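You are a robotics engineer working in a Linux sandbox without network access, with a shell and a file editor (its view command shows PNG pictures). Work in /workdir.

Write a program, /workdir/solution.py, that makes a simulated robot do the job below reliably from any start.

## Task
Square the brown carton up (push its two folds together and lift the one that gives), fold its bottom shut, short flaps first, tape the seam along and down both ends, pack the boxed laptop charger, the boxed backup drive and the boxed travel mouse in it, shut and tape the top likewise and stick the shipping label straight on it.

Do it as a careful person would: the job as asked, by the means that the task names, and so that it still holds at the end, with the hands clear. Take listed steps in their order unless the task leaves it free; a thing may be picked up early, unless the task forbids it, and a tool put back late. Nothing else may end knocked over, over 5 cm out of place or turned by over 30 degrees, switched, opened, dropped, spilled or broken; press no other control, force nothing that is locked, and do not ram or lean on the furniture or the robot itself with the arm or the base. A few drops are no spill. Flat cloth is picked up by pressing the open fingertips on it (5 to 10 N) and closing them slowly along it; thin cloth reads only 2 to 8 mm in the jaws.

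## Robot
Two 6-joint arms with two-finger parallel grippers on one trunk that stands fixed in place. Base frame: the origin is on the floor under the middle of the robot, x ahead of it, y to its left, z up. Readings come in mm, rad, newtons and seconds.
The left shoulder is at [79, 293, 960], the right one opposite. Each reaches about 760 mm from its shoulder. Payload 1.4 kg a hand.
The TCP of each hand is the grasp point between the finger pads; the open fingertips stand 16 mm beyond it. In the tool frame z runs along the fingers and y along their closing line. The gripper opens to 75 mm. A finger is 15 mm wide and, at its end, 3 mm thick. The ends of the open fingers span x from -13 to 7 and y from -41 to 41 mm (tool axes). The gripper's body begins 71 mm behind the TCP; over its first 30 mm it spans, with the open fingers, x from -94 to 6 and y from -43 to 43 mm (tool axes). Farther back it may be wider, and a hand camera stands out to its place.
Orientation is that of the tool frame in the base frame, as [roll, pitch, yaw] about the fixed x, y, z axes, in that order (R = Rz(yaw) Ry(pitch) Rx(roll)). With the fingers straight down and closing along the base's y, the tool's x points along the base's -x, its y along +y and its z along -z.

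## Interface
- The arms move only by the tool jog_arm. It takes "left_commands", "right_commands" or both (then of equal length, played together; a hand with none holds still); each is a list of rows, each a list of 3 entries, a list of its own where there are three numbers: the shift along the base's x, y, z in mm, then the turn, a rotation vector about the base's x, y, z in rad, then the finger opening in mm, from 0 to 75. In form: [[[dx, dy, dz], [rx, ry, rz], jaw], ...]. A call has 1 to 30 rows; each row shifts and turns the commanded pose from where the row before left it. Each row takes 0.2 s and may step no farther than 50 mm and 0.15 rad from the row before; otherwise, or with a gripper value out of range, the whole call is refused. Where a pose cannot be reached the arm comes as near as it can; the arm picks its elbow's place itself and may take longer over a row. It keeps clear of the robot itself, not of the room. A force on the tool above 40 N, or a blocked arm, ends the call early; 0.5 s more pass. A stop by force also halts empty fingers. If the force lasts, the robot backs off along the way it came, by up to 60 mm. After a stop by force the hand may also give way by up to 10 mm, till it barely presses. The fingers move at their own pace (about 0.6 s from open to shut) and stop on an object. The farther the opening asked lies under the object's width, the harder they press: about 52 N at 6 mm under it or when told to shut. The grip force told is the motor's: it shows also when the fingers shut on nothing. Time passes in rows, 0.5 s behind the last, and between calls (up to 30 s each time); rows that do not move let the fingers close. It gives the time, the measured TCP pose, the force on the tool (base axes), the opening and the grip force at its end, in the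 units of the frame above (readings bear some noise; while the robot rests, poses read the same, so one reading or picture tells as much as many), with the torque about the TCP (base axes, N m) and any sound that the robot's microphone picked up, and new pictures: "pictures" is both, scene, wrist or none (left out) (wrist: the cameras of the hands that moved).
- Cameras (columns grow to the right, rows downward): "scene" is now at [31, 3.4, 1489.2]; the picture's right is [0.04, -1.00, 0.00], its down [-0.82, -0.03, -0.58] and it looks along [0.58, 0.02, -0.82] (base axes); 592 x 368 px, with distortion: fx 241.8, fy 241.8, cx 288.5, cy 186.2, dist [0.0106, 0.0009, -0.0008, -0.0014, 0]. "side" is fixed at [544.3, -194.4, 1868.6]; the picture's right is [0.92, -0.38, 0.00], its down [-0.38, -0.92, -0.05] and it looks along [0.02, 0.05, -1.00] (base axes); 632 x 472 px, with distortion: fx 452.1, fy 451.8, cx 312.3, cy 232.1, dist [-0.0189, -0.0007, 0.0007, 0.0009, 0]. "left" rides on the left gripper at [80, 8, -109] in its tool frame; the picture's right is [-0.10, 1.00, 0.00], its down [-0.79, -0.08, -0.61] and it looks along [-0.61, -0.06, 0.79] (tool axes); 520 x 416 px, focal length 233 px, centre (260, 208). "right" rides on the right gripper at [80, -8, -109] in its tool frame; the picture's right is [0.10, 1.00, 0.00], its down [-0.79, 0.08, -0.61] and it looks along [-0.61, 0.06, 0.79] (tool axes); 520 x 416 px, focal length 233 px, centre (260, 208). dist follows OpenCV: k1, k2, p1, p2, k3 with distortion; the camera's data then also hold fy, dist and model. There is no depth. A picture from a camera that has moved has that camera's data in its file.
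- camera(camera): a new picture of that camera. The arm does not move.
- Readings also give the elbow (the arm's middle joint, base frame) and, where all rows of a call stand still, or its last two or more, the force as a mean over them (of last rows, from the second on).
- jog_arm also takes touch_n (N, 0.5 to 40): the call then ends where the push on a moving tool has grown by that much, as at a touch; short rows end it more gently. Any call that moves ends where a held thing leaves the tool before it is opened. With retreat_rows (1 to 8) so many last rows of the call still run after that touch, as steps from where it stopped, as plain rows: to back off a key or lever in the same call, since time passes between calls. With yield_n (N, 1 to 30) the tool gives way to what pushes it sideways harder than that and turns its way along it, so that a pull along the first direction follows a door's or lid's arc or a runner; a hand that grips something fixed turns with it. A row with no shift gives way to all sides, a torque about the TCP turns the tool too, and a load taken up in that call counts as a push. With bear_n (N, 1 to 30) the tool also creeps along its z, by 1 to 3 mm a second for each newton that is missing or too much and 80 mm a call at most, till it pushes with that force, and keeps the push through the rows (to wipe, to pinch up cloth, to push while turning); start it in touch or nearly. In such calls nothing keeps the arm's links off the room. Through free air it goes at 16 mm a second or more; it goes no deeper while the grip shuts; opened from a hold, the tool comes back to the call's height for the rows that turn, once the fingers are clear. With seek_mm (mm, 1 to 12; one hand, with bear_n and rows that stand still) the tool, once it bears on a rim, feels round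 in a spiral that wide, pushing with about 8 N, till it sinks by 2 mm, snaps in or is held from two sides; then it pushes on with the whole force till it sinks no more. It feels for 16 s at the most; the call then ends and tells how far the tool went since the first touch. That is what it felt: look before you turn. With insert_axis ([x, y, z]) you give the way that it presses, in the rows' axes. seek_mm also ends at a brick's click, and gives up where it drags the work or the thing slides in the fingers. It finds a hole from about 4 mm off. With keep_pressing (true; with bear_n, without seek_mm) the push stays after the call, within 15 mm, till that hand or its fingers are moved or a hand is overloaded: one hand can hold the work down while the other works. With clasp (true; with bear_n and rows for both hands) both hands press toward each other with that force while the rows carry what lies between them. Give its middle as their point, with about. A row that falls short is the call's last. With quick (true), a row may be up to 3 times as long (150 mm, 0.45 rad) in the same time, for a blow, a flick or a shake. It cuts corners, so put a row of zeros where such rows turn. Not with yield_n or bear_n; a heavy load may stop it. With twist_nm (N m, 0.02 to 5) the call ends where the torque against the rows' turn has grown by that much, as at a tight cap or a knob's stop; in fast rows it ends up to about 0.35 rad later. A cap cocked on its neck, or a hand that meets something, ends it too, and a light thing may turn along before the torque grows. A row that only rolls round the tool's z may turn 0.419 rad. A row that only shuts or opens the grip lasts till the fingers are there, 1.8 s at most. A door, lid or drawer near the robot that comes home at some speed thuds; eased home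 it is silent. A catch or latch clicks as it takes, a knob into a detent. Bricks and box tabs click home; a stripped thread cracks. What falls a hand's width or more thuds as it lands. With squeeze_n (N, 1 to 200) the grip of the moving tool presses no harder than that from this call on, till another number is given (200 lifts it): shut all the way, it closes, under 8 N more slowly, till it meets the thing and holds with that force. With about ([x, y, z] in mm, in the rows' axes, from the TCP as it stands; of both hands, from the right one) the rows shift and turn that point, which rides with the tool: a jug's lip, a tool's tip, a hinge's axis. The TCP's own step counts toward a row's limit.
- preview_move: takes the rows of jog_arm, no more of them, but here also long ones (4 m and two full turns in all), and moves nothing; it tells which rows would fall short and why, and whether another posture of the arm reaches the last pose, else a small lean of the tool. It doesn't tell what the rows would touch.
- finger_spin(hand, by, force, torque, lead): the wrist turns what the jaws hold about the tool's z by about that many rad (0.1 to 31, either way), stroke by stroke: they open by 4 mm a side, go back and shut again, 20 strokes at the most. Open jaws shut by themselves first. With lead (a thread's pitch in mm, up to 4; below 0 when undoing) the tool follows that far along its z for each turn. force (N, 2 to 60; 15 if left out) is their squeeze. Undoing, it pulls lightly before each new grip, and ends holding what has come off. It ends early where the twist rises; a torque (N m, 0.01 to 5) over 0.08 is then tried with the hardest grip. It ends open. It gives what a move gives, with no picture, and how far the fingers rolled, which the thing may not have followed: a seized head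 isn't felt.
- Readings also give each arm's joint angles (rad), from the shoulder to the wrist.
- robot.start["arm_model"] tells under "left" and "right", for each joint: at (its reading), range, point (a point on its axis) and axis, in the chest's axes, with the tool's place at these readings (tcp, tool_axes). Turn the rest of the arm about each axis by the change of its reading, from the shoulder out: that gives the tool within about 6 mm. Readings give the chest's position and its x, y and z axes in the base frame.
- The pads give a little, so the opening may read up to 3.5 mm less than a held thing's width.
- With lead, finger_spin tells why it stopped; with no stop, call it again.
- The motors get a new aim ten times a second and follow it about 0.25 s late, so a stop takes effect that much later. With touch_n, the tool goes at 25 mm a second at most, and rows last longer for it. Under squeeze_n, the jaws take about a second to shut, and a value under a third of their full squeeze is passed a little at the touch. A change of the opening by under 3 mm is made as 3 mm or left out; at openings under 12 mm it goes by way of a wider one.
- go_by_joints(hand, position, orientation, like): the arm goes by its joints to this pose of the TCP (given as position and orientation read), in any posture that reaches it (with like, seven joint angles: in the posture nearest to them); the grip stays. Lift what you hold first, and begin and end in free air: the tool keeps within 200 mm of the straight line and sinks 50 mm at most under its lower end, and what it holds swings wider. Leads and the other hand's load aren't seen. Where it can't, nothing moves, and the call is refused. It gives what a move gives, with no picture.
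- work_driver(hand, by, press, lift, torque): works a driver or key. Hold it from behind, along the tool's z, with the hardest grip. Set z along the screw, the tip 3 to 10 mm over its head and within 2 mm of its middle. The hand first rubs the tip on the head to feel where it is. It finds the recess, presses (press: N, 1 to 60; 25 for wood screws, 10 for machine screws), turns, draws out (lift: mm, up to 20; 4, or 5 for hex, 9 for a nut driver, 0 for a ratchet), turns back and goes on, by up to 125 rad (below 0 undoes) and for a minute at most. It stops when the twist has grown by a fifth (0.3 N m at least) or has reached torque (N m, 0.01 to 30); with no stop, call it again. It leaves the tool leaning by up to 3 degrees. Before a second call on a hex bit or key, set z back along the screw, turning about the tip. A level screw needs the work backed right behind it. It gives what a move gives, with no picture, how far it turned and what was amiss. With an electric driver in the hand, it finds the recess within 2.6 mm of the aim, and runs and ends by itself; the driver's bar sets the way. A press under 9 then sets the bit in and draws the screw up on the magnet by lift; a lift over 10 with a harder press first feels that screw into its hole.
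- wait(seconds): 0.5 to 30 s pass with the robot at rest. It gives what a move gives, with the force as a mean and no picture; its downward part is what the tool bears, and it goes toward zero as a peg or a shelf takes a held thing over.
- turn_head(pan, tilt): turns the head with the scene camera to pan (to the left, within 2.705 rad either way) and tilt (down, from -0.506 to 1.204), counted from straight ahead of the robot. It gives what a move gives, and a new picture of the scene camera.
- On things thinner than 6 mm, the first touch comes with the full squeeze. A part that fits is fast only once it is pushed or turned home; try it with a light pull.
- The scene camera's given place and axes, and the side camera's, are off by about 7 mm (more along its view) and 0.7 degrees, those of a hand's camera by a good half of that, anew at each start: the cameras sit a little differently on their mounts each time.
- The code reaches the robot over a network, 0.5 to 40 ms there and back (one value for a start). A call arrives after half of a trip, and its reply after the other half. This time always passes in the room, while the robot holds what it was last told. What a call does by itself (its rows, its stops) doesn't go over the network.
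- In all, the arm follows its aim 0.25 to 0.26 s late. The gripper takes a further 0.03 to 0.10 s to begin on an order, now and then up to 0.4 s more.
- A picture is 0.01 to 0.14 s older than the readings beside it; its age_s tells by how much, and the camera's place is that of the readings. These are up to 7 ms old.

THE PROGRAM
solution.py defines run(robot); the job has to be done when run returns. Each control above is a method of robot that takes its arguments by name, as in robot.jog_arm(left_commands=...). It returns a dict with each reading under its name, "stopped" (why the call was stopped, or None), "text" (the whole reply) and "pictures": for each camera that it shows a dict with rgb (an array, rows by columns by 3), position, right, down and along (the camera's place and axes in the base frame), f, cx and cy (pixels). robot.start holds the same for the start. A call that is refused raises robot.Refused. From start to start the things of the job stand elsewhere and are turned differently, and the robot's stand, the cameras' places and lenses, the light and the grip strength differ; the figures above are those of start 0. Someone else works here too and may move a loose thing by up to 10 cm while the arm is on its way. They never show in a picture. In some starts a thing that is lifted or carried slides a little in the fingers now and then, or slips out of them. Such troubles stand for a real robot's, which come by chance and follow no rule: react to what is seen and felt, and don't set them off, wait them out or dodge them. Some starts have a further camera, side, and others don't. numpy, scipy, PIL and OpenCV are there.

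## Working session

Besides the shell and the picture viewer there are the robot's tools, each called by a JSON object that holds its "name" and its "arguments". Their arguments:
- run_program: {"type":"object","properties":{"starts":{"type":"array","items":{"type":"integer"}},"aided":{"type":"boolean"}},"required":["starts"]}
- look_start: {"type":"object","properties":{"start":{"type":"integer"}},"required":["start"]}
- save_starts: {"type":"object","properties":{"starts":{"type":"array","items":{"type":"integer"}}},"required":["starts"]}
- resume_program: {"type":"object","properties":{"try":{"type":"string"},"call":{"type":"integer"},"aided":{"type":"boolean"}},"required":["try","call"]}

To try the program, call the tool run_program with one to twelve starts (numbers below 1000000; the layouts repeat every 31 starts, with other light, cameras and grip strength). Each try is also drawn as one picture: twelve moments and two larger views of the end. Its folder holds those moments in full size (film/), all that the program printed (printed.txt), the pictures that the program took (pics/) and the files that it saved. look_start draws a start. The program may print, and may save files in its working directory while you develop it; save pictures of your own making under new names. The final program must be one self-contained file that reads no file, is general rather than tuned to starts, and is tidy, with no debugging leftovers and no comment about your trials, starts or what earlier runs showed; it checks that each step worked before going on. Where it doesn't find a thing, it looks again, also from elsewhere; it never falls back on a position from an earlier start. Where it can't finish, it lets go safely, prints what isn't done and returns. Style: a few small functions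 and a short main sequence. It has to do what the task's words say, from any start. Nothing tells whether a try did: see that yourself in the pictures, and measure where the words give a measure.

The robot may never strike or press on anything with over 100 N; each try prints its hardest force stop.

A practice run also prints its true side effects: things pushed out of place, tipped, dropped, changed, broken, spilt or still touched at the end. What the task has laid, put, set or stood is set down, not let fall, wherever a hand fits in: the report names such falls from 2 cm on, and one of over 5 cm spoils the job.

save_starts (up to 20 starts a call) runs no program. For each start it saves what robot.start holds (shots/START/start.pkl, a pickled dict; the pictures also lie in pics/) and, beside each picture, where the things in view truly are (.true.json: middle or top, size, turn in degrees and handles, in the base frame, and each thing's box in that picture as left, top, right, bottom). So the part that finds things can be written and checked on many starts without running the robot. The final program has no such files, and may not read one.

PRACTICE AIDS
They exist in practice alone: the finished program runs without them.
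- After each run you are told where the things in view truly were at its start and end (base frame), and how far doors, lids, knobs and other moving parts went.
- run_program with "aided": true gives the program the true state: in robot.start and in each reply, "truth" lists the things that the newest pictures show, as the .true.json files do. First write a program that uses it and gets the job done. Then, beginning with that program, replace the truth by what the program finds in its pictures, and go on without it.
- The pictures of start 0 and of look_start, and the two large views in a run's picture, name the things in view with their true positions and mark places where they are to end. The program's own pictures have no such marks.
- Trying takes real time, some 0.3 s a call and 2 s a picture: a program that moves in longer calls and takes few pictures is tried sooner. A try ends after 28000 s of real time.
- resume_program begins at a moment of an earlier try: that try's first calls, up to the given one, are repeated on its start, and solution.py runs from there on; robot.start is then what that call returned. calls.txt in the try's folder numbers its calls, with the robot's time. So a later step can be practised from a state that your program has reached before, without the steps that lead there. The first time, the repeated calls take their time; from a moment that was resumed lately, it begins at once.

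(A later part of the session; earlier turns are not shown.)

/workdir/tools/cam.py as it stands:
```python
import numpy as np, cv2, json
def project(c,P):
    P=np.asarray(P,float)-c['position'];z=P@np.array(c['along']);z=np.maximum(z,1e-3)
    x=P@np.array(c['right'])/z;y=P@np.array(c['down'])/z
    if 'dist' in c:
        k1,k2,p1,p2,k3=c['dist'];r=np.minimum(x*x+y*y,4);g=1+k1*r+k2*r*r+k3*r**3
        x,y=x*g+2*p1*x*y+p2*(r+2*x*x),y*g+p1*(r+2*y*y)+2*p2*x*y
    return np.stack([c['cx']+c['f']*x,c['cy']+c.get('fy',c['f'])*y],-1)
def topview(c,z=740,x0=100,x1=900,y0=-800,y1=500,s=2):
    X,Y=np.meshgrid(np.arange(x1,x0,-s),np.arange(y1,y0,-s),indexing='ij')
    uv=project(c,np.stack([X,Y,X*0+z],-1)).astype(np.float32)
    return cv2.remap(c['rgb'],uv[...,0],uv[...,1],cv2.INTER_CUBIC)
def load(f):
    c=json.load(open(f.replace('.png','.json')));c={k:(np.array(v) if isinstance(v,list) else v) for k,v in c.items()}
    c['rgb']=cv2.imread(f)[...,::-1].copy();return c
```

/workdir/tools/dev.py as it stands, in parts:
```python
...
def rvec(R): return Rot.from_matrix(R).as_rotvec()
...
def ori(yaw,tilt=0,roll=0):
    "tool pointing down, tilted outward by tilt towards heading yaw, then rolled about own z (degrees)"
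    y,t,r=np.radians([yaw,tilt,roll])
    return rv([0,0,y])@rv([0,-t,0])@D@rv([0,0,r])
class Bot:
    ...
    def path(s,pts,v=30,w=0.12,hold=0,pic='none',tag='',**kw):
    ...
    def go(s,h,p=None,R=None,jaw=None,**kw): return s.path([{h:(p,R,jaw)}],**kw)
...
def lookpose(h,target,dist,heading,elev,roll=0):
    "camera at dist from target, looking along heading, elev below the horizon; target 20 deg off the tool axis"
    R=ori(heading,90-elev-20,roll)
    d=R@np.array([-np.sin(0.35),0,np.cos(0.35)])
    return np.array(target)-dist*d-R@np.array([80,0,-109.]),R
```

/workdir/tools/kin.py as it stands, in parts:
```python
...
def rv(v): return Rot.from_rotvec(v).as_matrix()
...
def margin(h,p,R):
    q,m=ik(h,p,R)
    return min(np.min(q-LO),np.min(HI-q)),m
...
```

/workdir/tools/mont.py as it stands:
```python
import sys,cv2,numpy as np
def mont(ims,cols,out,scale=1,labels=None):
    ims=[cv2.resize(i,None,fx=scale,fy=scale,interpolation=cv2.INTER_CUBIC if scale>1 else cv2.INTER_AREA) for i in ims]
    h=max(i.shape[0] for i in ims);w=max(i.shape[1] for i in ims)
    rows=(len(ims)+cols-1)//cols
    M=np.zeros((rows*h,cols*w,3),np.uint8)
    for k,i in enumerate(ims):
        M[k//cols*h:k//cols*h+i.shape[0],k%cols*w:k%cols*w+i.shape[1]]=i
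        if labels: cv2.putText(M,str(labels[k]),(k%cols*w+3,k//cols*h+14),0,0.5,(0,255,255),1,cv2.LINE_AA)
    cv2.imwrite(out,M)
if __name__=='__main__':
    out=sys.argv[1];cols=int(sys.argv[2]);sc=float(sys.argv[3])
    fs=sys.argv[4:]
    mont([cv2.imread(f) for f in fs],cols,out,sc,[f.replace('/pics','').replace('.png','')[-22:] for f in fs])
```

{"name": "resume_program", "arguments": {"try": "007_start1", "call": 6, "aided": true}}

```text
start 1: the program ran to its end; ended at 26 s after 6 calls; force stops 0; side effects: ct gun is still touched; picture: runs/008_start1/film.png
truly, at the start (base frame, mm): brown carton middle [450.0, -115.0, 742.0], turned -90.0 degrees; boxed laptop charger middle [350.0, 186.0, 757.0], turned 62.0 degrees; brown carton inside top [410.0, -115.0, 818.0], turned -90.0 degrees; boxed backup drive middle [489.0, 132.0, 752.0], turned -122.0 degrees; boxed travel mouse middle [402.0, 323.0, 758.0], turned 32.0 degrees; shipping label middle [614.0, 120.0, 815.0], turned -90.0 degrees; brown carton left bottom flap middle [370.0, -85.0, 748.0], turned to 0.0 degrees (shut 90.0, open 0.0); brown carton front bottom flap middle [366.0, -115.0, 742.0], turned to 0.0 degrees (shut 90.0, open 0.0); brown carton left wall middle [450.0, -85.0, 748.0], turned to 2.0 degrees (shut 90.0, open 0.0); brown carton back bottom flap middle [366.0, -265.0, 751.0], turned to 0.0 degrees (shut 90.0, open 0.0); brown carton back wall middle [450.0, -265.0, 751.0], turned to 178.0 degrees (shut 90.0, open 0.0); brown carton left top flap middle [530.0, -85.0, 748.0], turned to 0.0 degrees (shut 90.0, open 0.0); brown carton front top flap middle [534.0, -115.0, 742.0], turned to 0.0 degrees (shut 90.0, open 0.0); brown carton back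 top flap middle [534.0, -265.0, 751.0], turned to 0.0 degrees (shut 90.0, open 0.0); label feeder middle [640.0, 120.0, 777.0], turned -90.0 degrees
truly, at the end (base frame, mm): brown carton middle [450.0, -115.0, 742.0], turned -90.0 degrees; boxed laptop charger middle [350.0, 186.0, 757.0], turned 62.0 degrees; brown carton inside top [410.0, -115.0, 818.0], turned -90.0 degrees; boxed backup drive middle [489.0, 132.0, 752.0], turned -122.0 degrees; boxed travel mouse middle [402.0, 323.0, 758.0], turned 32.0 degrees; shipping label middle [614.0, 120.0, 815.0], turned -90.0 degrees; red tape gun middle [305.0, -101.0, 824.0], turned 87.0 degrees; brown carton front bottom flap middle [366.0, -115.0, 742.0], turned to 0.0 degrees (shut 90.0, open 0.0); brown carton back bottom flap middle [366.0, -265.0, 751.0], turned to 0.0 degrees (shut 90.0, open 0.0); brown carton left bottom flap middle [370.0, -85.0, 748.0], turned to 0.0 degrees (shut 90.0, open 0.0); brown carton back wall middle [450.0, -265.0, 751.0], turned to 178.0 degrees (shut 90.0, open 0.0); brown carton left wall middle [450.0, -85.0, 748.0], turned to 2.0 degrees (shut 90.0, open 0.0); brown carton left top flap middle [530.0, -85.0, 748.0], turned to 0.0 degrees (shut 90.0, open 0.0); brown carton front top flap middle [534.0, -115.0, 742.0], turned to 0.0 degrees (shut 90.0, open 0.0); brown carton back top flap middle [534.0, -265.0, 751.0], turned to 0.0 degrees (shut 90.0, open 0.0); label feeder middle [640.0, 120.0, 777.0], turned -90.0 degrees
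truly, parts that move: brown carton left bottom flap turns from 90 (shut) to 0 (open) degrees: 0 at the start, 0 to 0 on the way, 0 at the end; brown carton front bottom flap turns from 90 (shut) to 0 (open) degrees: 0 at the start, 0 to 0 on the way, 0 at the end; brown carton left wall turns from 90 (shut) to 0 (open) degrees: 2 at the start, 2 to 2 on the way, 2 at the end; brown carton back bottom flap turns from 90 (shut) to 0 (open) degrees: 0 at the start, 0 to 0 on the way, 0 at the end; brown carton back wall turns from 90 (shut) to 0 (open) degrees: 178 at the start, 178 to 178 on the way, 178 at the end; brown carton left top flap turns from 90 (shut) to 0 (open) degrees: 0 at the start, 0 to 0 on the way, 0 at the end; brown carton front top flap turns from 90 (shut) to 0 (open) degrees: 0 at the start, 0 to 0 on the way, 0 at the end; brown carton back top flap turns from 90 (shut) to 0 (open) degrees: 0 at the start, 0 to 0 on the way, 0 at the end
 t15.7 r [ 322.  -218.7  868.5] err [ 1.1 -1.  -1.5] [-0.6  0.4  0.1] F [1.1, -0.5, -3.9] gap 21.8 56.9  
 t17.0 r [ 318.8 -176.2  828.9] err [-2.1  1.5 -1.1] [0.5 0.8 0.9] F [0.1, 0.4, -3.4] gap 21.8 57.5  
{'name': 'red tape gun', 'centre': [305.0, -100.0, 825.0], 'size': [307.0, 125.0, 58.0], 'yaw': 87.0, 'tilt': 2, 'foot_top_z': [792.0, 858.0], 'handles': [[317.0, -195.0, 827.0]]}
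  !! unreachable left [380.    3.3 893.6] [0.74, 1.08, 0.55, 1.6, 1.57, 0.04] 6
 t19.7 l [382.2   5.1 896.9] err [2.2 1.8 3.3] [-1.4 -1.7  0.8] F [-1.4, 1.6, -0.4] gap 75.1 0.1  ['left hand out of reach, approached as far as the arm can: row 11 (row 11: joint 4 at its end (1 is at the shoulder); short by 7.0 mm and 0.017 rad)']
 t20.9 l [381.7   3.9 864.4] err [-4.2  5.6 -0.2] [1.  1.  0.1] F [-1.0, 1.6, -0.6] gap 75.1 0.0  
 t23.0 l [377.5  26.3 873.3] err [-4.9  6.3 -3.8] [ 0.6  2.7 -1.3] F [1.9, -1.4, 0.1] gap 75.1 0.1  
 t26.2 l [364.    3.2 876.4] err [ 0.1  5.2 -0.7] [ 1.5 -0.7  0.4] F [-0.9, 1.0, 0.1] gap 75.1 0.0
```

```bash
cd /workdir; python3 - <<'E'
import cv2,glob,sys
sys.path.insert(0,'tools')
from mont import mont
fs=sorted(glob.glob('runs/008_start1/pics/*_left.png'))[-4:]
mont([cv2.rotate(cv2.imread(f)[:230,60:400],cv2.ROTATE_180) for f in fs],2,'v/a.png',2.6,[f[-13:] for f in fs])
E
```

```text
(no output)
```

View /workdir/v/a.png

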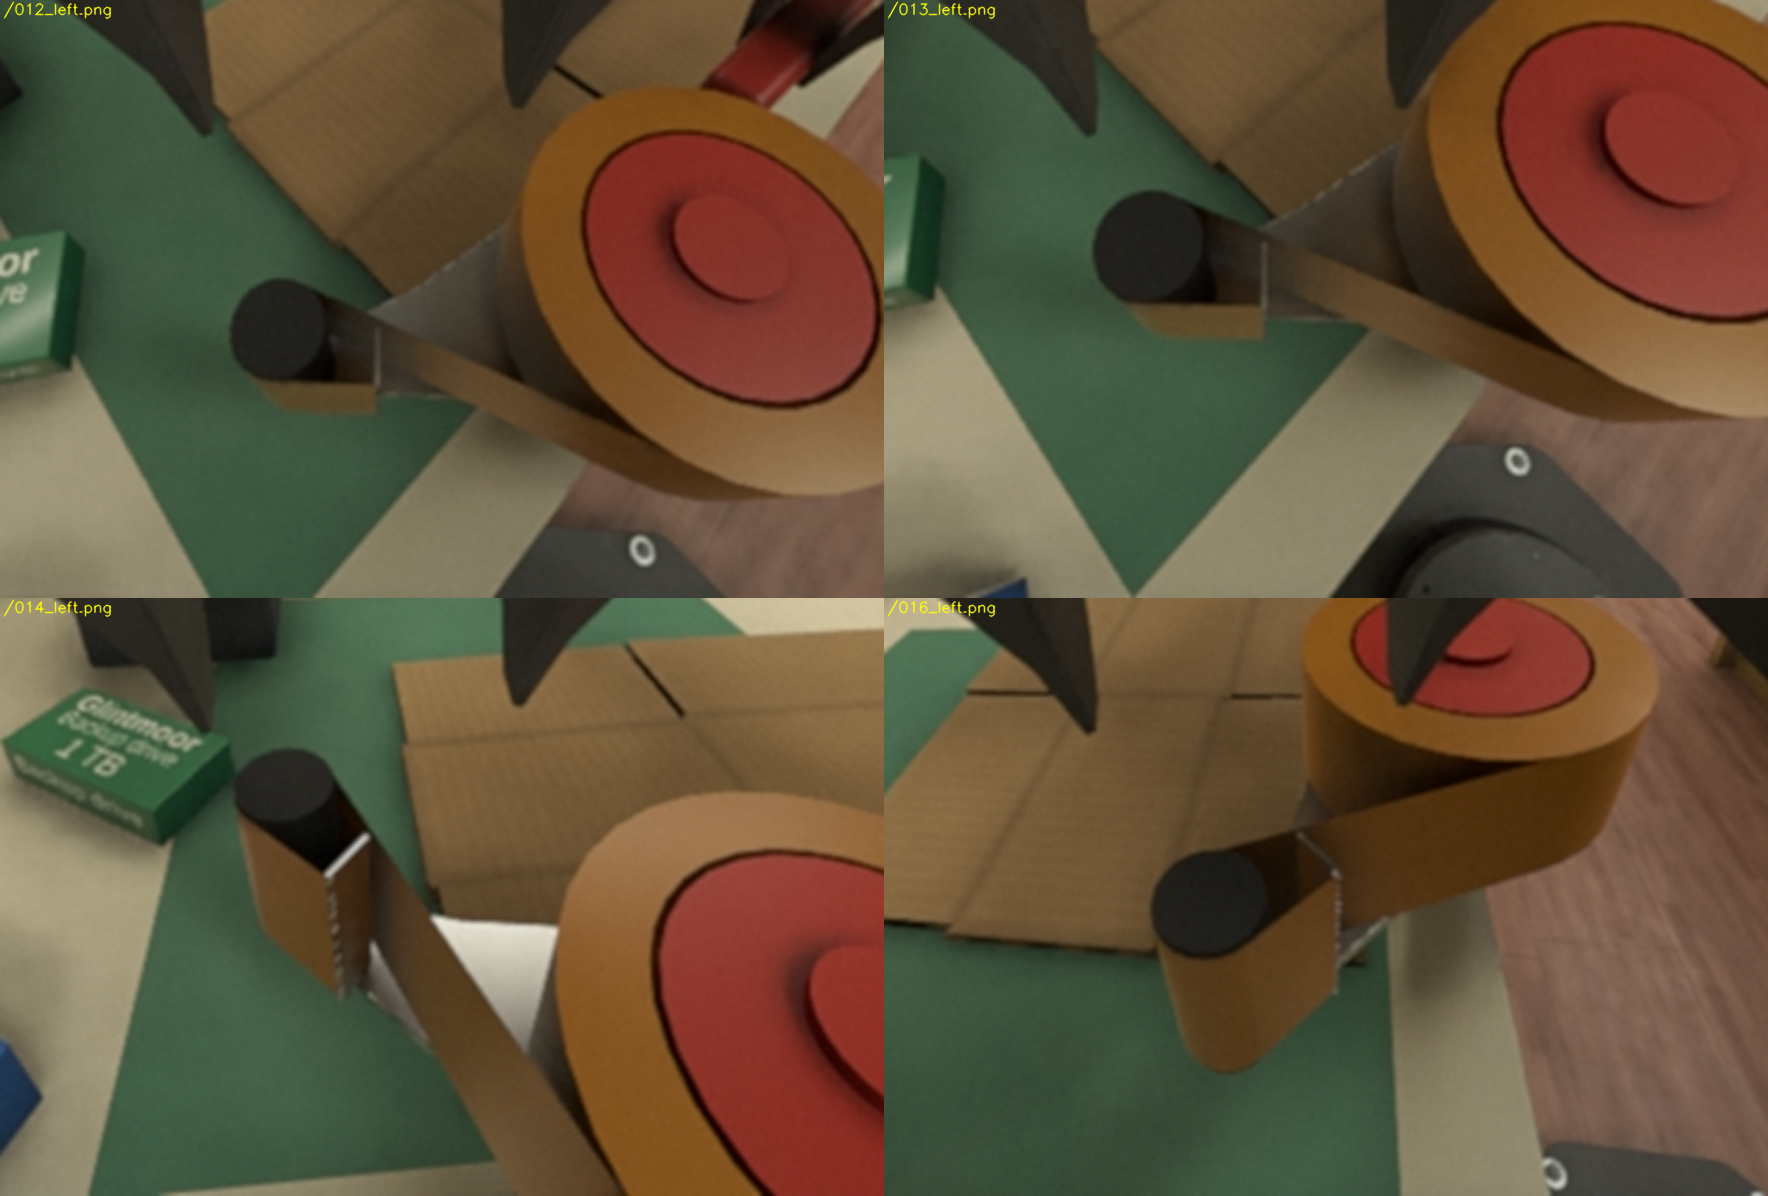

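```bash
cd /workdir; python3 - <<'E'
import sys;sys.path.insert(0,'tools')
from cam import *;from mont import mont
from kin import rv
ims=[]
def gv(c,C,yaw,z):
    s=0.35
    Y,X=np.meshgrid(np.arange(90,-90,-s),np.arange(-170,180,s),indexing='ij')
    P=np.stack([X,Y,X*0+z],-1)@rv([0,0,np.radians(yaw)]).T+C
    uv=project(c,P).astype(np.float32)
    im=cv2.remap(c['rgb'],uv[...,0],uv[...,1],cv2.INTER_CUBIC)[...,::-1].copy()
    for x in range(-160,180,20):
        for y in range(-80,90,20):
            cv2.circle(im,(int((x+170)/s),int((90-y)/s)),2 if x or y else 4,(255,255,0),-1)
    return im
ims.append(gv(load('runs/008_start1/pics/012_left.png'),[305,-100,825],87,24))
ims.append(gv(load('runs/008_start1/pics/013_left.png'),[305,-100,825],87,24))
ims.append(gv(load('shots/0/pics/000_side.png'),[524,-545,769],-3,24))
ims.append(gv(load('shots/30/pics/000_side.png'),[534,-522,769],-17,24))
mont(ims,2,'v/a.png',0.95)
E
```

```text
(no output)
```

View /workdir/v/a.png

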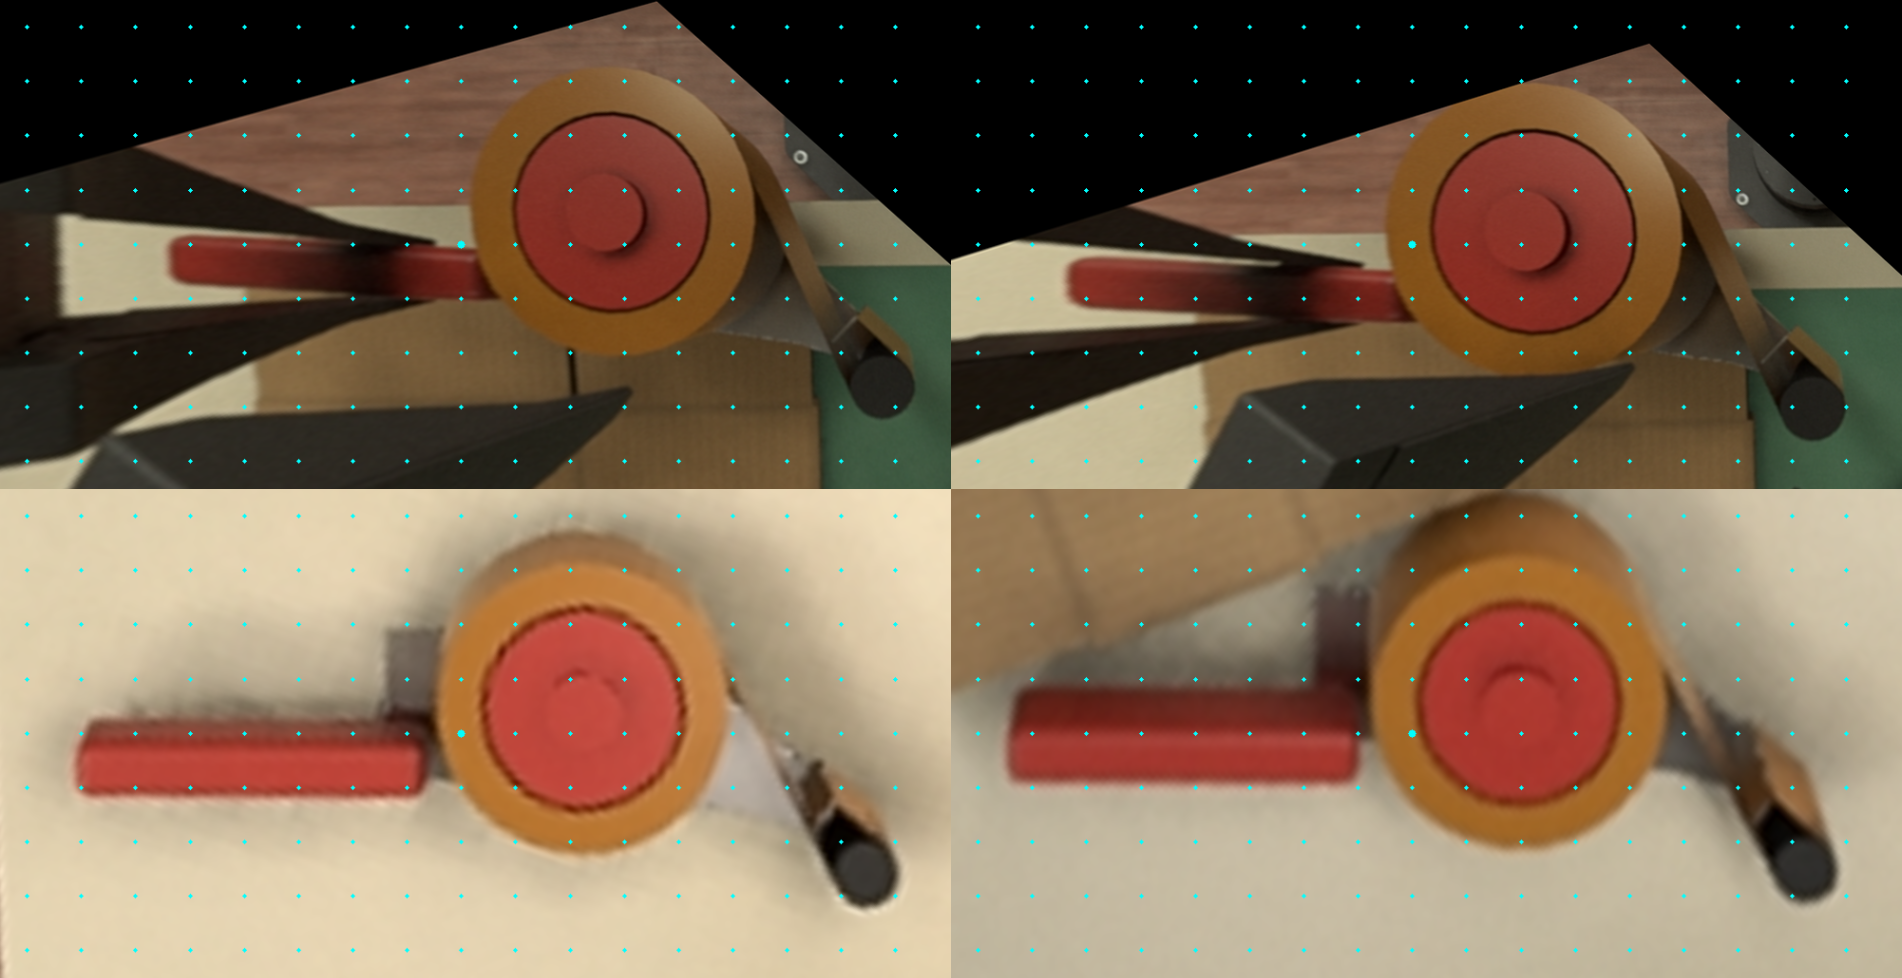

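```bash
cd /workdir
cat > tools/s1.py <<'E'
import sys; sys.path.insert(0,'/workdir/tools')
from dev import *
Z=np.array([0,0,1.])
def gunR(m,phi):
    f=np.radians(phi);x=-np.cos(f)*Z+np.sin(f)*m;y=-np.sin(f)*Z-np.cos(f)*m
    return np.column_stack([x,y,np.cross(x,y)])
ROLLER=np.array([103,-60,0.]);GRIP=np.array([-106,-26.5,0])
def tool(p,m,phi,Rg):
    G=gunR(m,phi);return p+G@(GRIP-ROLLER),G@Rg
if __name__=='__main__':
  for h in['right','left']:
   for flip in(0,180):
    for t in(-20,0,20,35,50):
        Rg=ori(0,t,flip);row=[]
        for psi in range(0,360,20):
            m=np.array([np.cos(np.radians(psi)),np.sin(np.radians(psi)),0]);w=9
            for top in(831,906):
                C=np.array([450,-170,top])
                for s,dz,phi in[(-117,-45,5),(-117,12,5),(0,12,-10),(117,12,-45),(117,-45,-50),(117,-45,-38)]:
                    a,r=margin(h,*tool(C+s*m+dz*Z,m,phi,Rg));w=min(w,a if r>0 else r/100)
            row.append('%4d'%np.degrees(w))
        print(h[0],'%3d %3d'%(flip,t),''.join(row))
  print('         ',''.join('%4d'%p for p in range(0,360,20)))
E
python3 tools/s1.py
```

```text
r   0 -20 -104-102-113 -74 -60 -50 -59 -55 -82 -79-103 -84 -92 -88 -74 -83 -98-101
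r   0   0 -125-109 -82 -57 -57 -57 -57 -57 -67 -68 -86-103-110-107 -93-105-123-130
r   0  20 -150-134-104 -53 -54 -58 -46 -32 -16 -56 -93-114-122-119-106-124-144-153
r   0  35 -166-152-125 -84 -54 -60 -55 -36 -22 -65 -97-116-124-122-108-132-155-167
r   0  50 -179-169-145-108 -61 -55 -48 -56 -42 -75-101-117-123-119-105-135-161-176
r 180 -20 -123-117-115 -60 -36 -25 -23 -48-106-117-113 -96-107-106 -94-112-131-136
r 180   0 -162-149-123  -2   9  23  10  -2 -16 -83-102-118-124-121-107-129-151-163
r 180  20 -181-170-144 -94 -23  20  31  18 -26 -76-110-126-130-124-109-136-163-178
r 180  35 -190-183-161-124 -71  -8  26 -11 -49 -85-110-124-127-120-103-135-165-183
r 180  50 -195-192-175-144-102 -48  -6 -38 -68 -93-111-120-119-110 -92-128-162-184
l   0 -20  -53 -59 -53 -61 -46 -81-139-183-202-205-195-180-203-214-210-175-117 -76
l   0   0  -57 -57 -57 -57 -52 -62-180-206-220-223-214-200-226-241-243-232-208 -87
l   0  20  -90 -61 -58 -48 -50-110-172-210-228-232-224-213-244-262-267-257-230-178
l   0  35 -145 -65 -54 -38 -78-131-177-210-228-232-224-216-251-273-281-274-250-209
l   0  50 -180-111 -57 -58-104-148-185-211-226-227-217-213-252-279-291-288-268-232
l 180 -20  -55  -1   8   0 -27 -81-143-191-215-221-214-204-233-249-247-212-152-105
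l 180   0  -80 -24  42  23 -39 -79-194-219-233-235-225-215-249-271-278-270-248-128
l 180  20 -136 -68  -3 -34 -79-131-188-222-235-235-224-216-255-281-294-290-269-219
l 180  35 -188-114 -42 -67-110-154-192-219-230-228-215-209-252-283-300-300-284-248
l 180  50 -220-157 -85-101-137-171-198-216-221-216-200-196-243-279-301-307-296-267
             0  20  40  60  80 100 120 140 160 180 200 220 240 260 280 300 320 340
```

```bash
cd /workdir
python3 -c "import cv2,scipy,numpy;print(cv2.__version__,scipy.__version__,numpy.__version__,hasattr(cv2,'SIFT_create'))"
cat > solution.py <<'E'
import sys; sys.path.insert(0,'/workdir/tools')
from dev import *
import pickle
def run(robot):
    b=Bot(robot);rng=np.random.default_rng(1);out=[]
    park={'left':([250,450,980],ori(20,0)),'right':([250,-500,980],ori(-20,0))}
    b.path([park],hold=1)
    r=robot.camera(camera='scene');out.append(('scene',r))
    for h in('left','right'):
        sg=1 if h=='left' else -1;n=0
        while n<14:
            T=np.array([rng.uniform(420,560),rng.uniform(-150,150),750])
            hd=np.degrees(np.arctan2(T[1]-300*sg,T[0]-60))
            p,R=lookpose(h,T,rng.uniform(260,380),hd+rng.uniform(-40,40),rng.uniform(30,75),rng.uniform(-80,80))
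            m=margin(h,p,R)
            if m[0]<0.2 or m[1]<25 or p[2]<900 or p[0]<250 or p[0]>560: continue
            p0,R0=b.cmd[h];w=rvec(R@R0.T)
            if min(min(margin(h,p0+(p-p0)*t,rv(w*t)@R0)) for t in np.linspace(0,1,12))<0.05: continue
            r=b.go(h,p,R,hold=2,pic='wrist');out.append((h,r));n+=1
        b.go(h,*park[h])
    pickle.dump(out,open('data.pkl','wb'))
E
```

```text
4.12.0 1.16.1 2.3.5 True
```

{"name": "run_program", "arguments": {"starts": [1,3,6], "aided": true}}

```text
start 1: the program ran to its end; ended at 93 s after 32 calls; force stops 0; side effects: none; picture: runs/009_start1/film.png
truly, at the start (base frame, mm): brown carton middle [450.0, -115.0, 742.0], turned -90.0 degrees; boxed laptop charger middle [350.0, 186.0, 757.0], turned 62.0 degrees; brown carton inside top [410.0, -115.0, 818.0], turned -90.0 degrees; boxed backup drive middle [489.0, 132.0, 752.0], turned -122.0 degrees; boxed travel mouse middle [402.0, 323.0, 758.0], turned 32.0 degrees; shipping label middle [614.0, 120.0, 815.0], turned -90.0 degrees; brown carton left bottom flap middle [370.0, -85.0, 748.0], turned to 0.0 degrees (shut 90.0, open 0.0); brown carton front bottom flap middle [366.0, -115.0, 742.0], turned to 0.0 degrees (shut 90.0, open 0.0); brown carton left wall middle [450.0, -85.0, 748.0], turned to 2.0 degrees (shut 90.0, open 0.0); brown carton back bottom flap middle [366.0, -265.0, 751.0], turned to 0.0 degrees (shut 90.0, open 0.0); brown carton back wall middle [450.0, -265.0, 751.0], turned to 178.0 degrees (shut 90.0, open 0.0); brown carton left top flap middle [530.0, -85.0, 748.0], turned to 0.0 degrees (shut 90.0, open 0.0); brown carton front top flap middle [534.0, -115.0, 742.0], turned to 0.0 degrees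 (shut 90.0, open 0.0); brown carton back top flap middle [534.0, -265.0, 751.0], turned to 0.0 degrees (shut 90.0, open 0.0); label feeder middle [640.0, 120.0, 777.0], turned -90.0 degrees
truly, at the end (base frame, mm): brown carton middle [450.0, -115.0, 742.0], turned -90.0 degrees; boxed laptop charger middle [350.0, 186.0, 757.0], turned 62.0 degrees; brown carton inside top [410.0, -115.0, 818.0], turned -90.0 degrees; boxed backup drive middle [489.0, 132.0, 752.0], turned -122.0 degrees; boxed travel mouse middle [402.0, 323.0, 758.0], turned 32.0 degrees; shipping label middle [614.0, 120.0, 815.0], turned -90.0 degrees; red tape gun middle [479.0, -500.0, 769.0], turned 0.0 degrees; brown carton right bottom flap middle [370.0, -295.0, 744.0], turned to -0.0 degrees (shut 90.0, open 0.0); brown carton back bottom flap middle [366.0, -265.0, 751.0], turned to 0.0 degrees (shut 90.0, open 0.0); brown carton right wall middle [450.0, -295.0, 744.0], turned to 2.0 degrees (shut 90.0, open 0.0); brown carton back wall middle [450.0, -265.0, 751.0], turned to 178.0 degrees (shut 90.0, open 0.0); brown carton back top flap middle [534.0, -265.0, 751.0], turned to 0.0 degrees (shut 90.0, open 0.0)
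truly, parts that move: brown carton left bottom flap turns from 90 (shut) to 0 (open) degrees: 0 at the start, 0 to 0 on the way, 0 at the end; brown carton front bottom flap turns from 90 (shut) to 0 (open) degrees: 0 at the start, 0 to 0 on the way, 0 at the end; brown carton left wall turns from 90 (shut) to 0 (open) degrees: 2 at the start, 2 to 2 on the way, 2 at the end; brown carton back bottom flap turns from 90 (shut) to 0 (open) degrees: 0 at the start, 0 to 0 on the way, 0 at the end; brown carton back wall turns from 90 (shut) to 0 (open) degrees: 178 at the start, 178 to 178 on the way, 178 at the end; brown carton left top flap turns from 90 (shut) to 0 (open) degrees: 0 at the start, 0 to 0 on the way, 0 at the end; brown carton front top flap turns from 90 (shut) to 0 (open) degrees: 0 at the start, 0 to 0 on the way, 0 at the end; brown carton back top flap turns from 90 (shut) to 0 (open) degrees: 0 at the start, 0 to 0 on the way, 0 at the end
 so far: 43 N', 'stops so far: 2']
 t64.2 r [428.4   9.5 948.7] err [-0.1  2.7  3.3] [ 0.8 -0.2  0.4] F [-1.9, -2.1, 0.1] gap 75.1 0.1  ['the left forearm leant on something, up to 9 N', 'hardest press of base, trunk or arm so far: 43 N', 'stops so far: 2']
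 t67.1 r [ 476.6 -123.5  926.2] err [2.  0.3 3.8] [-0.  -0.4 -0.8] F [-1.9, -1.0, -1.6] gap 75.1 0.1  ['the left forearm leant on something, up to 10 N', 'hardest press of base, trunk or arm so far: 43 N', 'stops so far: 2']
 t69.3 r [ 329.4 -131.5  906.8] err [-2.4 -0.4 -0.7] [-0.1  0.9  0.2] F [0.0, 0.6, 0.2] gap 75.1 0.0  ['the left forearm leant on something, up to 11 N', 'hardest press of base, trunk or arm so far: 43 N', 'stops so far: 2']
 t73.0 r [326.4   8.3 937.8] err [-1.3 -1.6 -1.2] [-1.   0.2 -0.1] F [2.0, 1.3, 1.0] gap 75.1 0.1  ['the left forearm leant on something, up to 9 N', 'hardest press of base, trunk or arm so far: 43 N', 'stops so far: 2']
 t75.8 r [ 412.9 -217.6  922.5] err [ 1.1 -0.3  1.8] [-0.  -0.4 -0.8] F [-1.0, 0.4, -0.2] gap 75.1 0.0  ['the left forearm leant on something, up to 10 N', 'hardest press of base, trunk or arm so far: 43 N', 'stops so far: 2']
 t77.5 r [ 370.7 -116.6  923.2] err [-0.   3.8  1.3] [ 0.4 -0.5  0.3] F [-2.8, -0.6, -1.1] gap 75.1 0.1  ['the left forearm leant on something, up to 10 N', 'hardest press of base, trunk or arm so far: 43 N', 'stops so far: 2']
 t81.0 r [445.9  19.6 906.9] err [-0.4  1.8  2.6] [ 0.4 -0.5 -1.2] F [-1.8, -1.6, -0.8] gap 75.1 0.1  ['the left forearm leant on something, up to 9 N', 'hardest press of base, trunk or arm so far: 43 N', 'stops so far: 2']
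 t82.6 r [417.8 -63.6 914.9] err [-3.4  1.1 -2.4] [ 0.2  1.1 -0.5] F [1.4, 0.5, 0.8] gap 75.1 0.0  ['the left forearm leant on something, up to 11 N', 'hardest press of base, trunk or arm so far: 43 N', 'stops so far: 2']
 t86.5 r [365.7 -77.6 911.2] err [-3.4 -0.2  0.3] [-0.9  0.6 -0.1] F [2.2, 1.3, 0.2] gap 75.1 0.0  ['the left forearm leant on something, up to 10 N', 'hardest press of base, trunk or arm so far: 43 N', 'stops so far: 2']
 t89.6 r [325.8 -70.8 907.8] err [-3.9  1.   0.6] [-0.4  0.8  0.5] F [1.1, -0.3, -0.1] gap 75.1 0.1  ['the left forearm leant on something, up to 10 N', 'hardest press of base, trunk or arm so far: 43 N', 'stops so far: 2']
 t93.1 r [ 252.2 -497.1  983.2] err [2.2 2.9 3.2] [-0.2 -1.1 -1.7] F [-1.7, 1.1, -0.6] gap 75.1 0.1  ['the left forearm leant on something, up to 11 N', 'hardest press of base, trunk or arm so far: 43 N', 'stops so far: 2']

start 3: the program ran to its end; ended at 93 s after 32 calls; force stops 0; side effects: none; picture: runs/009_start3/film.png
truly, at the start (base frame, mm): brown carton middle [465.0, -90.0, 742.0], turned -64.0 degrees; boxed laptop charger middle [390.0, 225.0, 757.0], turned -94.0 degrees; brown carton inside top [429.0, -108.0, 818.0], turned -64.0 degrees; boxed backup drive middle [496.0, 177.0, 752.0], turned 17.0 degrees; boxed travel mouse middle [379.0, 362.0, 758.0], turned 103.0 degrees; shipping label middle [614.0, 184.0, 815.0], turned -84.0 degrees; brown carton left bottom flap middle [380.0, -98.0, 748.0], turned to 0.0 degrees (shut 90.0, open 0.0); brown carton front bottom flap middle [390.0, -127.0, 742.0], turned to 0.0 degrees (shut 90.0, open 0.0); brown carton left wall middle [452.0, -63.0, 748.0], turned to 2.0 degrees (shut 90.0, open 0.0); label feeder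 middle [639.0, 187.0, 777.0], turned -84.0 degrees; brown carton back bottom flap middle [456.0, -262.0, 751.0], turned to 0.0 degrees (shut 90.0, open 0.0); brown carton left top flap middle [523.0, -28.0, 748.0], turned to 0.0 degrees (shut 90.0, open 0.0); brown carton front top flap middle [540.0, -53.0, 742.0], turned to 0.0 degrees (shut 90.0, open 0.0); brown carton back wall middle [531.0, -225.0, 751.0], turned to 178.0 degrees (shut 90.0, open 0.0); brown carton back top flap middle [606.0, -188.0, 751.0], turned to 0.0 degrees (shut 90.0, open 0.0)
truly, at the end (base frame, mm): brown carton middle [465.0, -90.0, 742.0], turned -64.0 degrees; boxed laptop charger middle [390.0, 225.0, 757.0], turned -94.0 degrees; brown carton inside top [429.0, -108.0, 818.0], turned -64.0 degrees; boxed backup drive middle [496.0, 177.0, 752.0], turned 17.0 degrees; boxed travel mouse middle [379.0, 362.0, 758.0], turned 103.0 degrees; shipping label middle [614.0, 184.0, 815.0], turned -84.0 degrees; brown carton right bottom flap middle [472.0, -287.0, 744.0], turned to -0.0 degrees (shut 90.0, open 0.0); brown carton back bottom flap middle [456.0, -262.0, 751.0], turned to 0.0 degrees (shut 90.0, open 0.0); red tape gun middle [564.0, -460.0, 769.0], turned 9.0 degrees
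truly, parts that move: brown carton left bottom flap turns from 90 (shut) to 0 (open) degrees: 0 at the start, 0 to 0 on the way, 0 at the end; brown carton front bottom flap turns from 90 (shut) to 0 (open) degrees: 0 at the start, 0 to 0 on the way, 0 at the end; brown carton left wall turns from 90 (shut) to 0 (open) degrees: 2 at the start, 2 to 2 on the way, 2 at the end; brown carton back bottom flap turns from 90 (shut) to 0 (open) degrees: 0 at the start, 0 to 0 on the way, 0 at the end; brown carton left top flap turns from 90 (shut) to 0 (open) degrees: 0 at the start, 0 to 0 on the way, 0 at the end; brown carton front top flap turns from 90 (shut) to 0 (open) degrees: 0 at the start, 0 to 0 on the way, 0 at the end; brown carton back wall turns from 90 (shut) to 0 (open) degrees: 178 at the start, 178 to 178 on the way, 178 at the end; brown carton back top flap turns from 90 (shut) to 0 (open) degrees: 0 at the start, 0 to 0 on the way, 0 at the end
[-2.1  0.5  1.3] [-0.4  0.3 -0.9] F [-0.5, 2.2, -0.2] gap 75.0 0.0  
 t22.5 l [381.6  52.6 921.4] err [2.4 0.9 0.8] [-0.1 -0.7  0.6] F [-2.6, 1.8, 0.6] gap 75.0 0.2  
 t24.1 l [455.4  74.8 960.7] err [ 1.1  1.5 -0.1] [ 0.1 -0.8 -0.5] F [-1.5, 0.8, -0.6] gap 75.0 0.0  
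 t25.8 l [402.  155.6 941. ] err [-3.6  3.5 -0.9] [0.4 0.5 0.4] F [1.3, -0.1, 1.4] gap 75.0 0.1  
 t28.5 l [490.2 123.8 966.2] err [-0.9 -0.3  1.4] [-1.  -0.   0.3] F [-2.8, 2.2, -0.9] gap 75.0 0.1  
 t33.1 l [426.6  74.8 905.7] err [-4.1  1.8 -2.6] [ 0.1  0.7 -1. ] F [1.2, -0.7, 0.6] gap 75.0 0.0  
 t38.8 l [466.9 136.6 924.8] err [-0.7  0.5 -1. ] [ 0.3 -0.5  0.7] F [1.0, -1.0, 0.2] gap 75.0 0.1  
 t42.8 l [372.8 179.2 956.5] err [-1.   0.4 -2.7] [ 0.5 -0.3 -0.5] F [2.5, -0.6, 1.0] gap 75.0 0.1  
 t44.1 l [342.2 151.1 929.7] err [-5.3  0.3 -0.3] [-0.   0.8 -0.6] F [0.9, -0.6, 0.9] gap 75.0 0.0  
 t46.8 l [250.3 455.  977.3] err [ 0.3  5.  -2.7] [ 0.6 -0.5  0.7] F [-0.9, 0.0, -0.7] gap 75.0 0.0  
 t50.4 r [ 302.3 -137.   922.1] err [-0.7 -0.5  0.7] [0.1 0.3 0.4] F [0.1, -0.2, 0.6] gap 75.0 0.0  
 t55.7 r [ 436.6 -183.6  962.5] err [0.8 2.4 1.4] [ 0.7 -0.3 -0.6] F [0.6, 0.3, 0.0] gap 75.0 0.1  
 t57.4 r [ 426.5 -108.4  908.9] err [-1.3 -1.   0.4] [-0.4  0.2 -0.8] F [0.8, -0.4, 0.9] gap 75.0 0.0  
 t61.5 r [377.3 -39.  925.8] err [1.2 2.5 2. ] [ 0.6 -0.   0.4] F [-0.7, -1.8, -0.2] gap 75.0 0.1  
 t63.9 r [427.6  10.5 947.7] err [-0.9  3.7  2.3] [ 0.6 -0.3  0.5] F [-0.9, -0.9, -0.1] gap 75.0 0.1  
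 t66.8 r [ 475.4 -123.5  925.8] err [0.8 0.3 3.4] [-0.1 -0.5 -0.5] F [-3.1, -0.9, -0.2] gap 75.0 0.1  
 t69.0 r [ 331.1 -130.7  905.6] err [-0.7  0.4 -1.9] [-0.2  1.1  0.7] F [1.4, 1.7, -0.2] gap 75.0 0.1  
 t72.7 r [327.7   7.4 936.8] err [ 0.  -2.5 -2.2] [-0.9  0.2 -0.1] F [0.8, 1.2, 0.1] gap 75.0 0.0  
 t75.4 r [ 413.2 -217.3  922. ] err [ 1.4 -0.   1.3] [-0.3 -0.3 -0.9] F [-1.7, -0.7, -0.8] gap 75.0 0.0  
 t77.2 r [ 373.7 -118.2  925.2] err [3.  2.2 3.3] [ 0.5 -0.3  0.3] F [-1.6, -0.3, 0.2] gap 75.0 0.0  
 t80.7 r [447.8  18.9 906. ] err [1.5 1.1 1.7] [ 0.2 -0.7 -0.9] F [-1.8, -1.4, 0.6] gap 75.0 0.1  
 t82.2 r [417.7 -64.7 915.8] err [-3.5 -0.  -1.5] [-0.1  0.8 -0.3] F [1.4, 1.5, -0.2] gap 75.0 0.1  
 t86.2 r [367.  -77.9 911.4] err [-2.1 -0.5  0.5] [-0.9  0.5  0.2] F [1.1, 1.3, 0.5] gap 75.0 0.0  
 t89.1 r [327.  -70.9 906.5] err [-2.7  0.9 -0.7] [-0.2  0.9  0.6] F [1.1, 1.3, 0.3] gap 75.0 0.1  
 t92.7 r [ 255.6 -495.4  981.6] err [5.6 4.6 1.6] [ 0.1 -1.1 -1.4] F [-1.5, 0.1, -0.8] gap 75.0 0.1

start 6: the program ran to its end; ended at 92 s after 32 calls; force stops 0; side effects: none; picture: runs/009_start6/film.png
truly, at the start (base frame, mm): brown carton middle [500.0, -93.0, 742.0], turned -79.0 degrees; boxed laptop charger middle [406.0, 197.0, 757.0], turned 102.0 degrees; brown carton inside top [462.0, -101.0, 818.0], turned -79.0 degrees; boxed backup drive middle [515.0, 175.0, 752.0], turned 75.0 degrees; boxed travel mouse middle [494.0, 335.0, 758.0], turned -86.0 degrees; shipping label middle [627.0, 175.0, 815.0], turned -99.0 degrees; brown carton left bottom flap middle [416.0, -79.0, 748.0], turned to 0.0 degrees (shut 90.0, open 0.0); brown carton front bottom flap middle [418.0, -110.0, 742.0], turned to 0.0 degrees (shut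 90.0, open 0.0); brown carton left wall middle [494.0, -63.0, 748.0], turned to 2.0 degrees (shut 90.0, open 0.0); brown carton back bottom flap middle [448.0, -257.0, 751.0], turned to 0.0 degrees (shut 90.0, open 0.0); label feeder middle [653.0, 172.0, 777.0], turned -99.0 degrees; brown carton back wall middle [530.0, -240.0, 751.0], turned to 178.0 degrees (shut 90.0, open 0.0); brown carton left top flap middle [573.0, -48.0, 748.0], turned to 0.0 degrees (shut 90.0, open 0.0); brown carton front top flap middle [583.0, -76.0, 742.0], turned to 0.0 degrees (shut 90.0, open 0.0); brown carton back top flap middle [612.0, -223.0, 751.0], turned to 0.0 degrees (shut 90.0, open 0.0)
truly, at the end (base frame, mm): brown carton middle [500.0, -93.0, 742.0], turned -79.0 degrees; boxed laptop charger middle [406.0, 197.0, 757.0], turned 102.0 degrees; brown carton inside top [462.0, -101.0, 818.0], turned -79.0 degrees; boxed backup drive middle [515.0, 175.0, 752.0], turned 75.0 degrees; boxed travel mouse middle [494.0, 335.0, 758.0], turned -86.0 degrees; shipping label middle [627.0, 175.0, 815.0], turned -99.0 degrees; red tape gun middle [506.0, -477.0, 769.0], turned 0.0 degrees; brown carton right bottom flap middle [458.0, -285.0, 744.0], turned to -0.0 degrees (shut 90.0, open 0.0); brown carton back bottom flap middle [448.0, -257.0, 751.0], turned to 0.0 degrees (shut 90.0, open 0.0); brown carton back wall middle [530.0, -240.0, 751.0], turned to 178.0 degrees (shut 90.0, open 0.0)
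truly, parts that move: brown carton left bottom flap turns from 90 (shut) to 0 (open) degrees: 0 at the start, 0 to 0 on the way, 0 at the end; brown carton front bottom flap turns from 90 (shut) to 0 (open) degrees: 0 at the start, 0 to 0 on the way, 0 at the end; brown carton left wall turns from 90 (shut) to 0 (open) degrees: 2 at the start, 2 to 2 on the way, 2 at the end; brown carton back bottom flap turns from 90 (shut) to 0 (open) degrees: 0 at the start, 0 to 0 on the way, 0 at the end; brown carton back wall turns from 90 (shut) to 0 (open) degrees: 178 at the start, 178 to 178 on the way, 178 at the end; brown carton left top flap turns from 90 (shut) to 0 (open) degrees: 0 at the start, 0 to 0 on the way, 0 at the end; brown carton front top flap turns from 90 (shut) to 0 (open) degrees: 0 at the start, 0 to 0 on the way, 0 at the end; brown carton back top flap turns from 90 (shut) to 0 (open) degrees: 0 at the start, 0 to 0 on the way, 0 at the end
 915.8] err [-0.9 -0.3 -0.1] [-0.3  0.1 -0.8] F [0.5, 1.1, 0.6] gap 75.0 0.0  
 t22.4 l [381.2  53.6 921. ] err [2.  1.9 0.4] [-0.1 -0.7  0.6] F [-1.8, 0.5, -0.1] gap 75.0 0.0  
 t23.9 l [456.   75.8 961.9] err [1.7 2.5 1.1] [ 0.2 -1.2 -0.5] F [-2.4, 1.7, -0.4] gap 75.0 0.0  
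 t25.7 l [404.2 154.2 940.9] err [-1.4  2.1 -1. ] [0.4 0.5 0.3] F [1.1, -0.9, 0.1] gap 75.0 0.1  
 t28.4 l [490.8 123.6 964.6] err [-0.3 -0.5 -0.2] [-0.9 -0.2  0.3] F [-2.7, 2.0, -0.9] gap 75.0 0.0  
 t32.9 l [427.7  74.6 906.6] err [-3.   1.6 -1.7] [-0.1  0.5 -0.9] F [2.5, 0.2, -1.1] gap 75.0 0.0  
 t38.6 l [467. 137. 925.] err [-0.6  0.9 -0.8] [ 0.3 -0.5  0.7] F [1.0, -0.9, -0.4] gap 75.0 0.1  
 t42.6 l [373.2 179.  957.9] err [-0.6  0.2 -1.3] [ 0.3 -0.3 -0.6] F [1.1, -2.1, 0.6] gap 75.0 0.2  
 t43.9 l [342.1 151.7 928.1] err [-5.4  0.9 -1.9] [-0.2  0.7 -0.7] F [1.7, -0.6, -0.1] gap 75.0 0.0  
 t46.6 l [248.1 450.9 977.8] err [-1.9  0.9 -2.2] [ 0.7 -0.5  0.7] F [-0.6, 0.1, -0.7] gap 75.0 0.0  
 t50.1 r [ 301.2 -136.9  920. ] err [-1.8 -0.4 -1.4] [0.1 0.6 0.9] F [1.1, 0.2, 0.5] gap 75.0 0.0  
 t55.5 r [ 436.6 -183.2  961.3] err [0.8 2.8 0.2] [ 0.7 -0.2 -0.5] F [0.4, -0.1, -0.3] gap 75.0 0.1  
 t57.2 r [ 425.5 -109.8  908.3] err [-2.3 -2.4 -0.2] [-0.6  0.4 -1. ] F [-0.2, -0.7, -0.7] gap 75.0 0.0  
 t61.3 r [377.6 -39.8 924.8] err [1.5 1.7 1. ] [ 0.3 -0.2  0.5] F [-1.7, -0.3, -0.9] gap 75.0 0.0  
 t63.6 r [429.2   8.8 946.8] err [0.7 2.  1.4] [ 0.6 -0.1  0.5] F [-1.3, -2.7, 0.3] gap 75.0 0.1  
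 t66.5 r [ 476.8 -123.8  923.9] err [2.2 0.  1.5] [-0.2 -0.4 -0.8] F [-2.6, -1.6, -1.0] gap 75.0 0.1  
 t68.7 r [ 330.2 -130.4  905.9] err [-1.6  0.7 -1.6] [-0.4  1.   0.4] F [-0.7, 0.8, 0.4] gap 75.0 0.0  
 t72.4 r [328.    7.8 936.1] err [ 0.3 -2.1 -2.9] [-0.9  0.   0.3] F [1.5, 1.6, 0.7] gap 75.0 0.1  
 t75.1 r [ 413.5 -217.1  921.4] err [1.7 0.2 0.7] [-0.5 -0.1 -0.8] F [-1.5, 0.0, -0.6] gap 75.0 0.0  
 t76.8 r [ 370.8 -117.2  922.7] err [0.1 3.2 0.8] [ 0.2 -0.4  0.3] F [-1.5, 0.1, -0.9] gap 75.0 0.0  
 t80.3 r [448.1  18.5 907. ] err [1.8 0.7 2.7] [ 0.  -0.8 -0.7] F [1.4, 0.5, 0.5] gap 75.0 0.1  
 t81.9 r [418.1 -64.  915.3] err [-3.1  0.7 -2. ] [-0.2  0.9 -0.6] F [2.3, 1.1, -0.2] gap 75.0 0.2  
 t85.8 r [367.6 -77.6 910.1] err [-1.5 -0.2 -0.8] [-0.9  0.3  0.2] F [0.8, 0.8, -0.4] gap 75.0 0.0  
 t88.7 r [327.  -70.5 906.3] err [-2.7  1.3 -0.9] [-0.1  0.7  0.7] F [1.6, 0.5, 0.0] gap 75.0 0.1  
 t92.2 r [ 252.9 -496.9  980.3] err [2.9 3.1 0.3] [ 0.1 -1.1 -1.6] F [-0.5, 1.7, 0.0] gap 75.0 0.0
```

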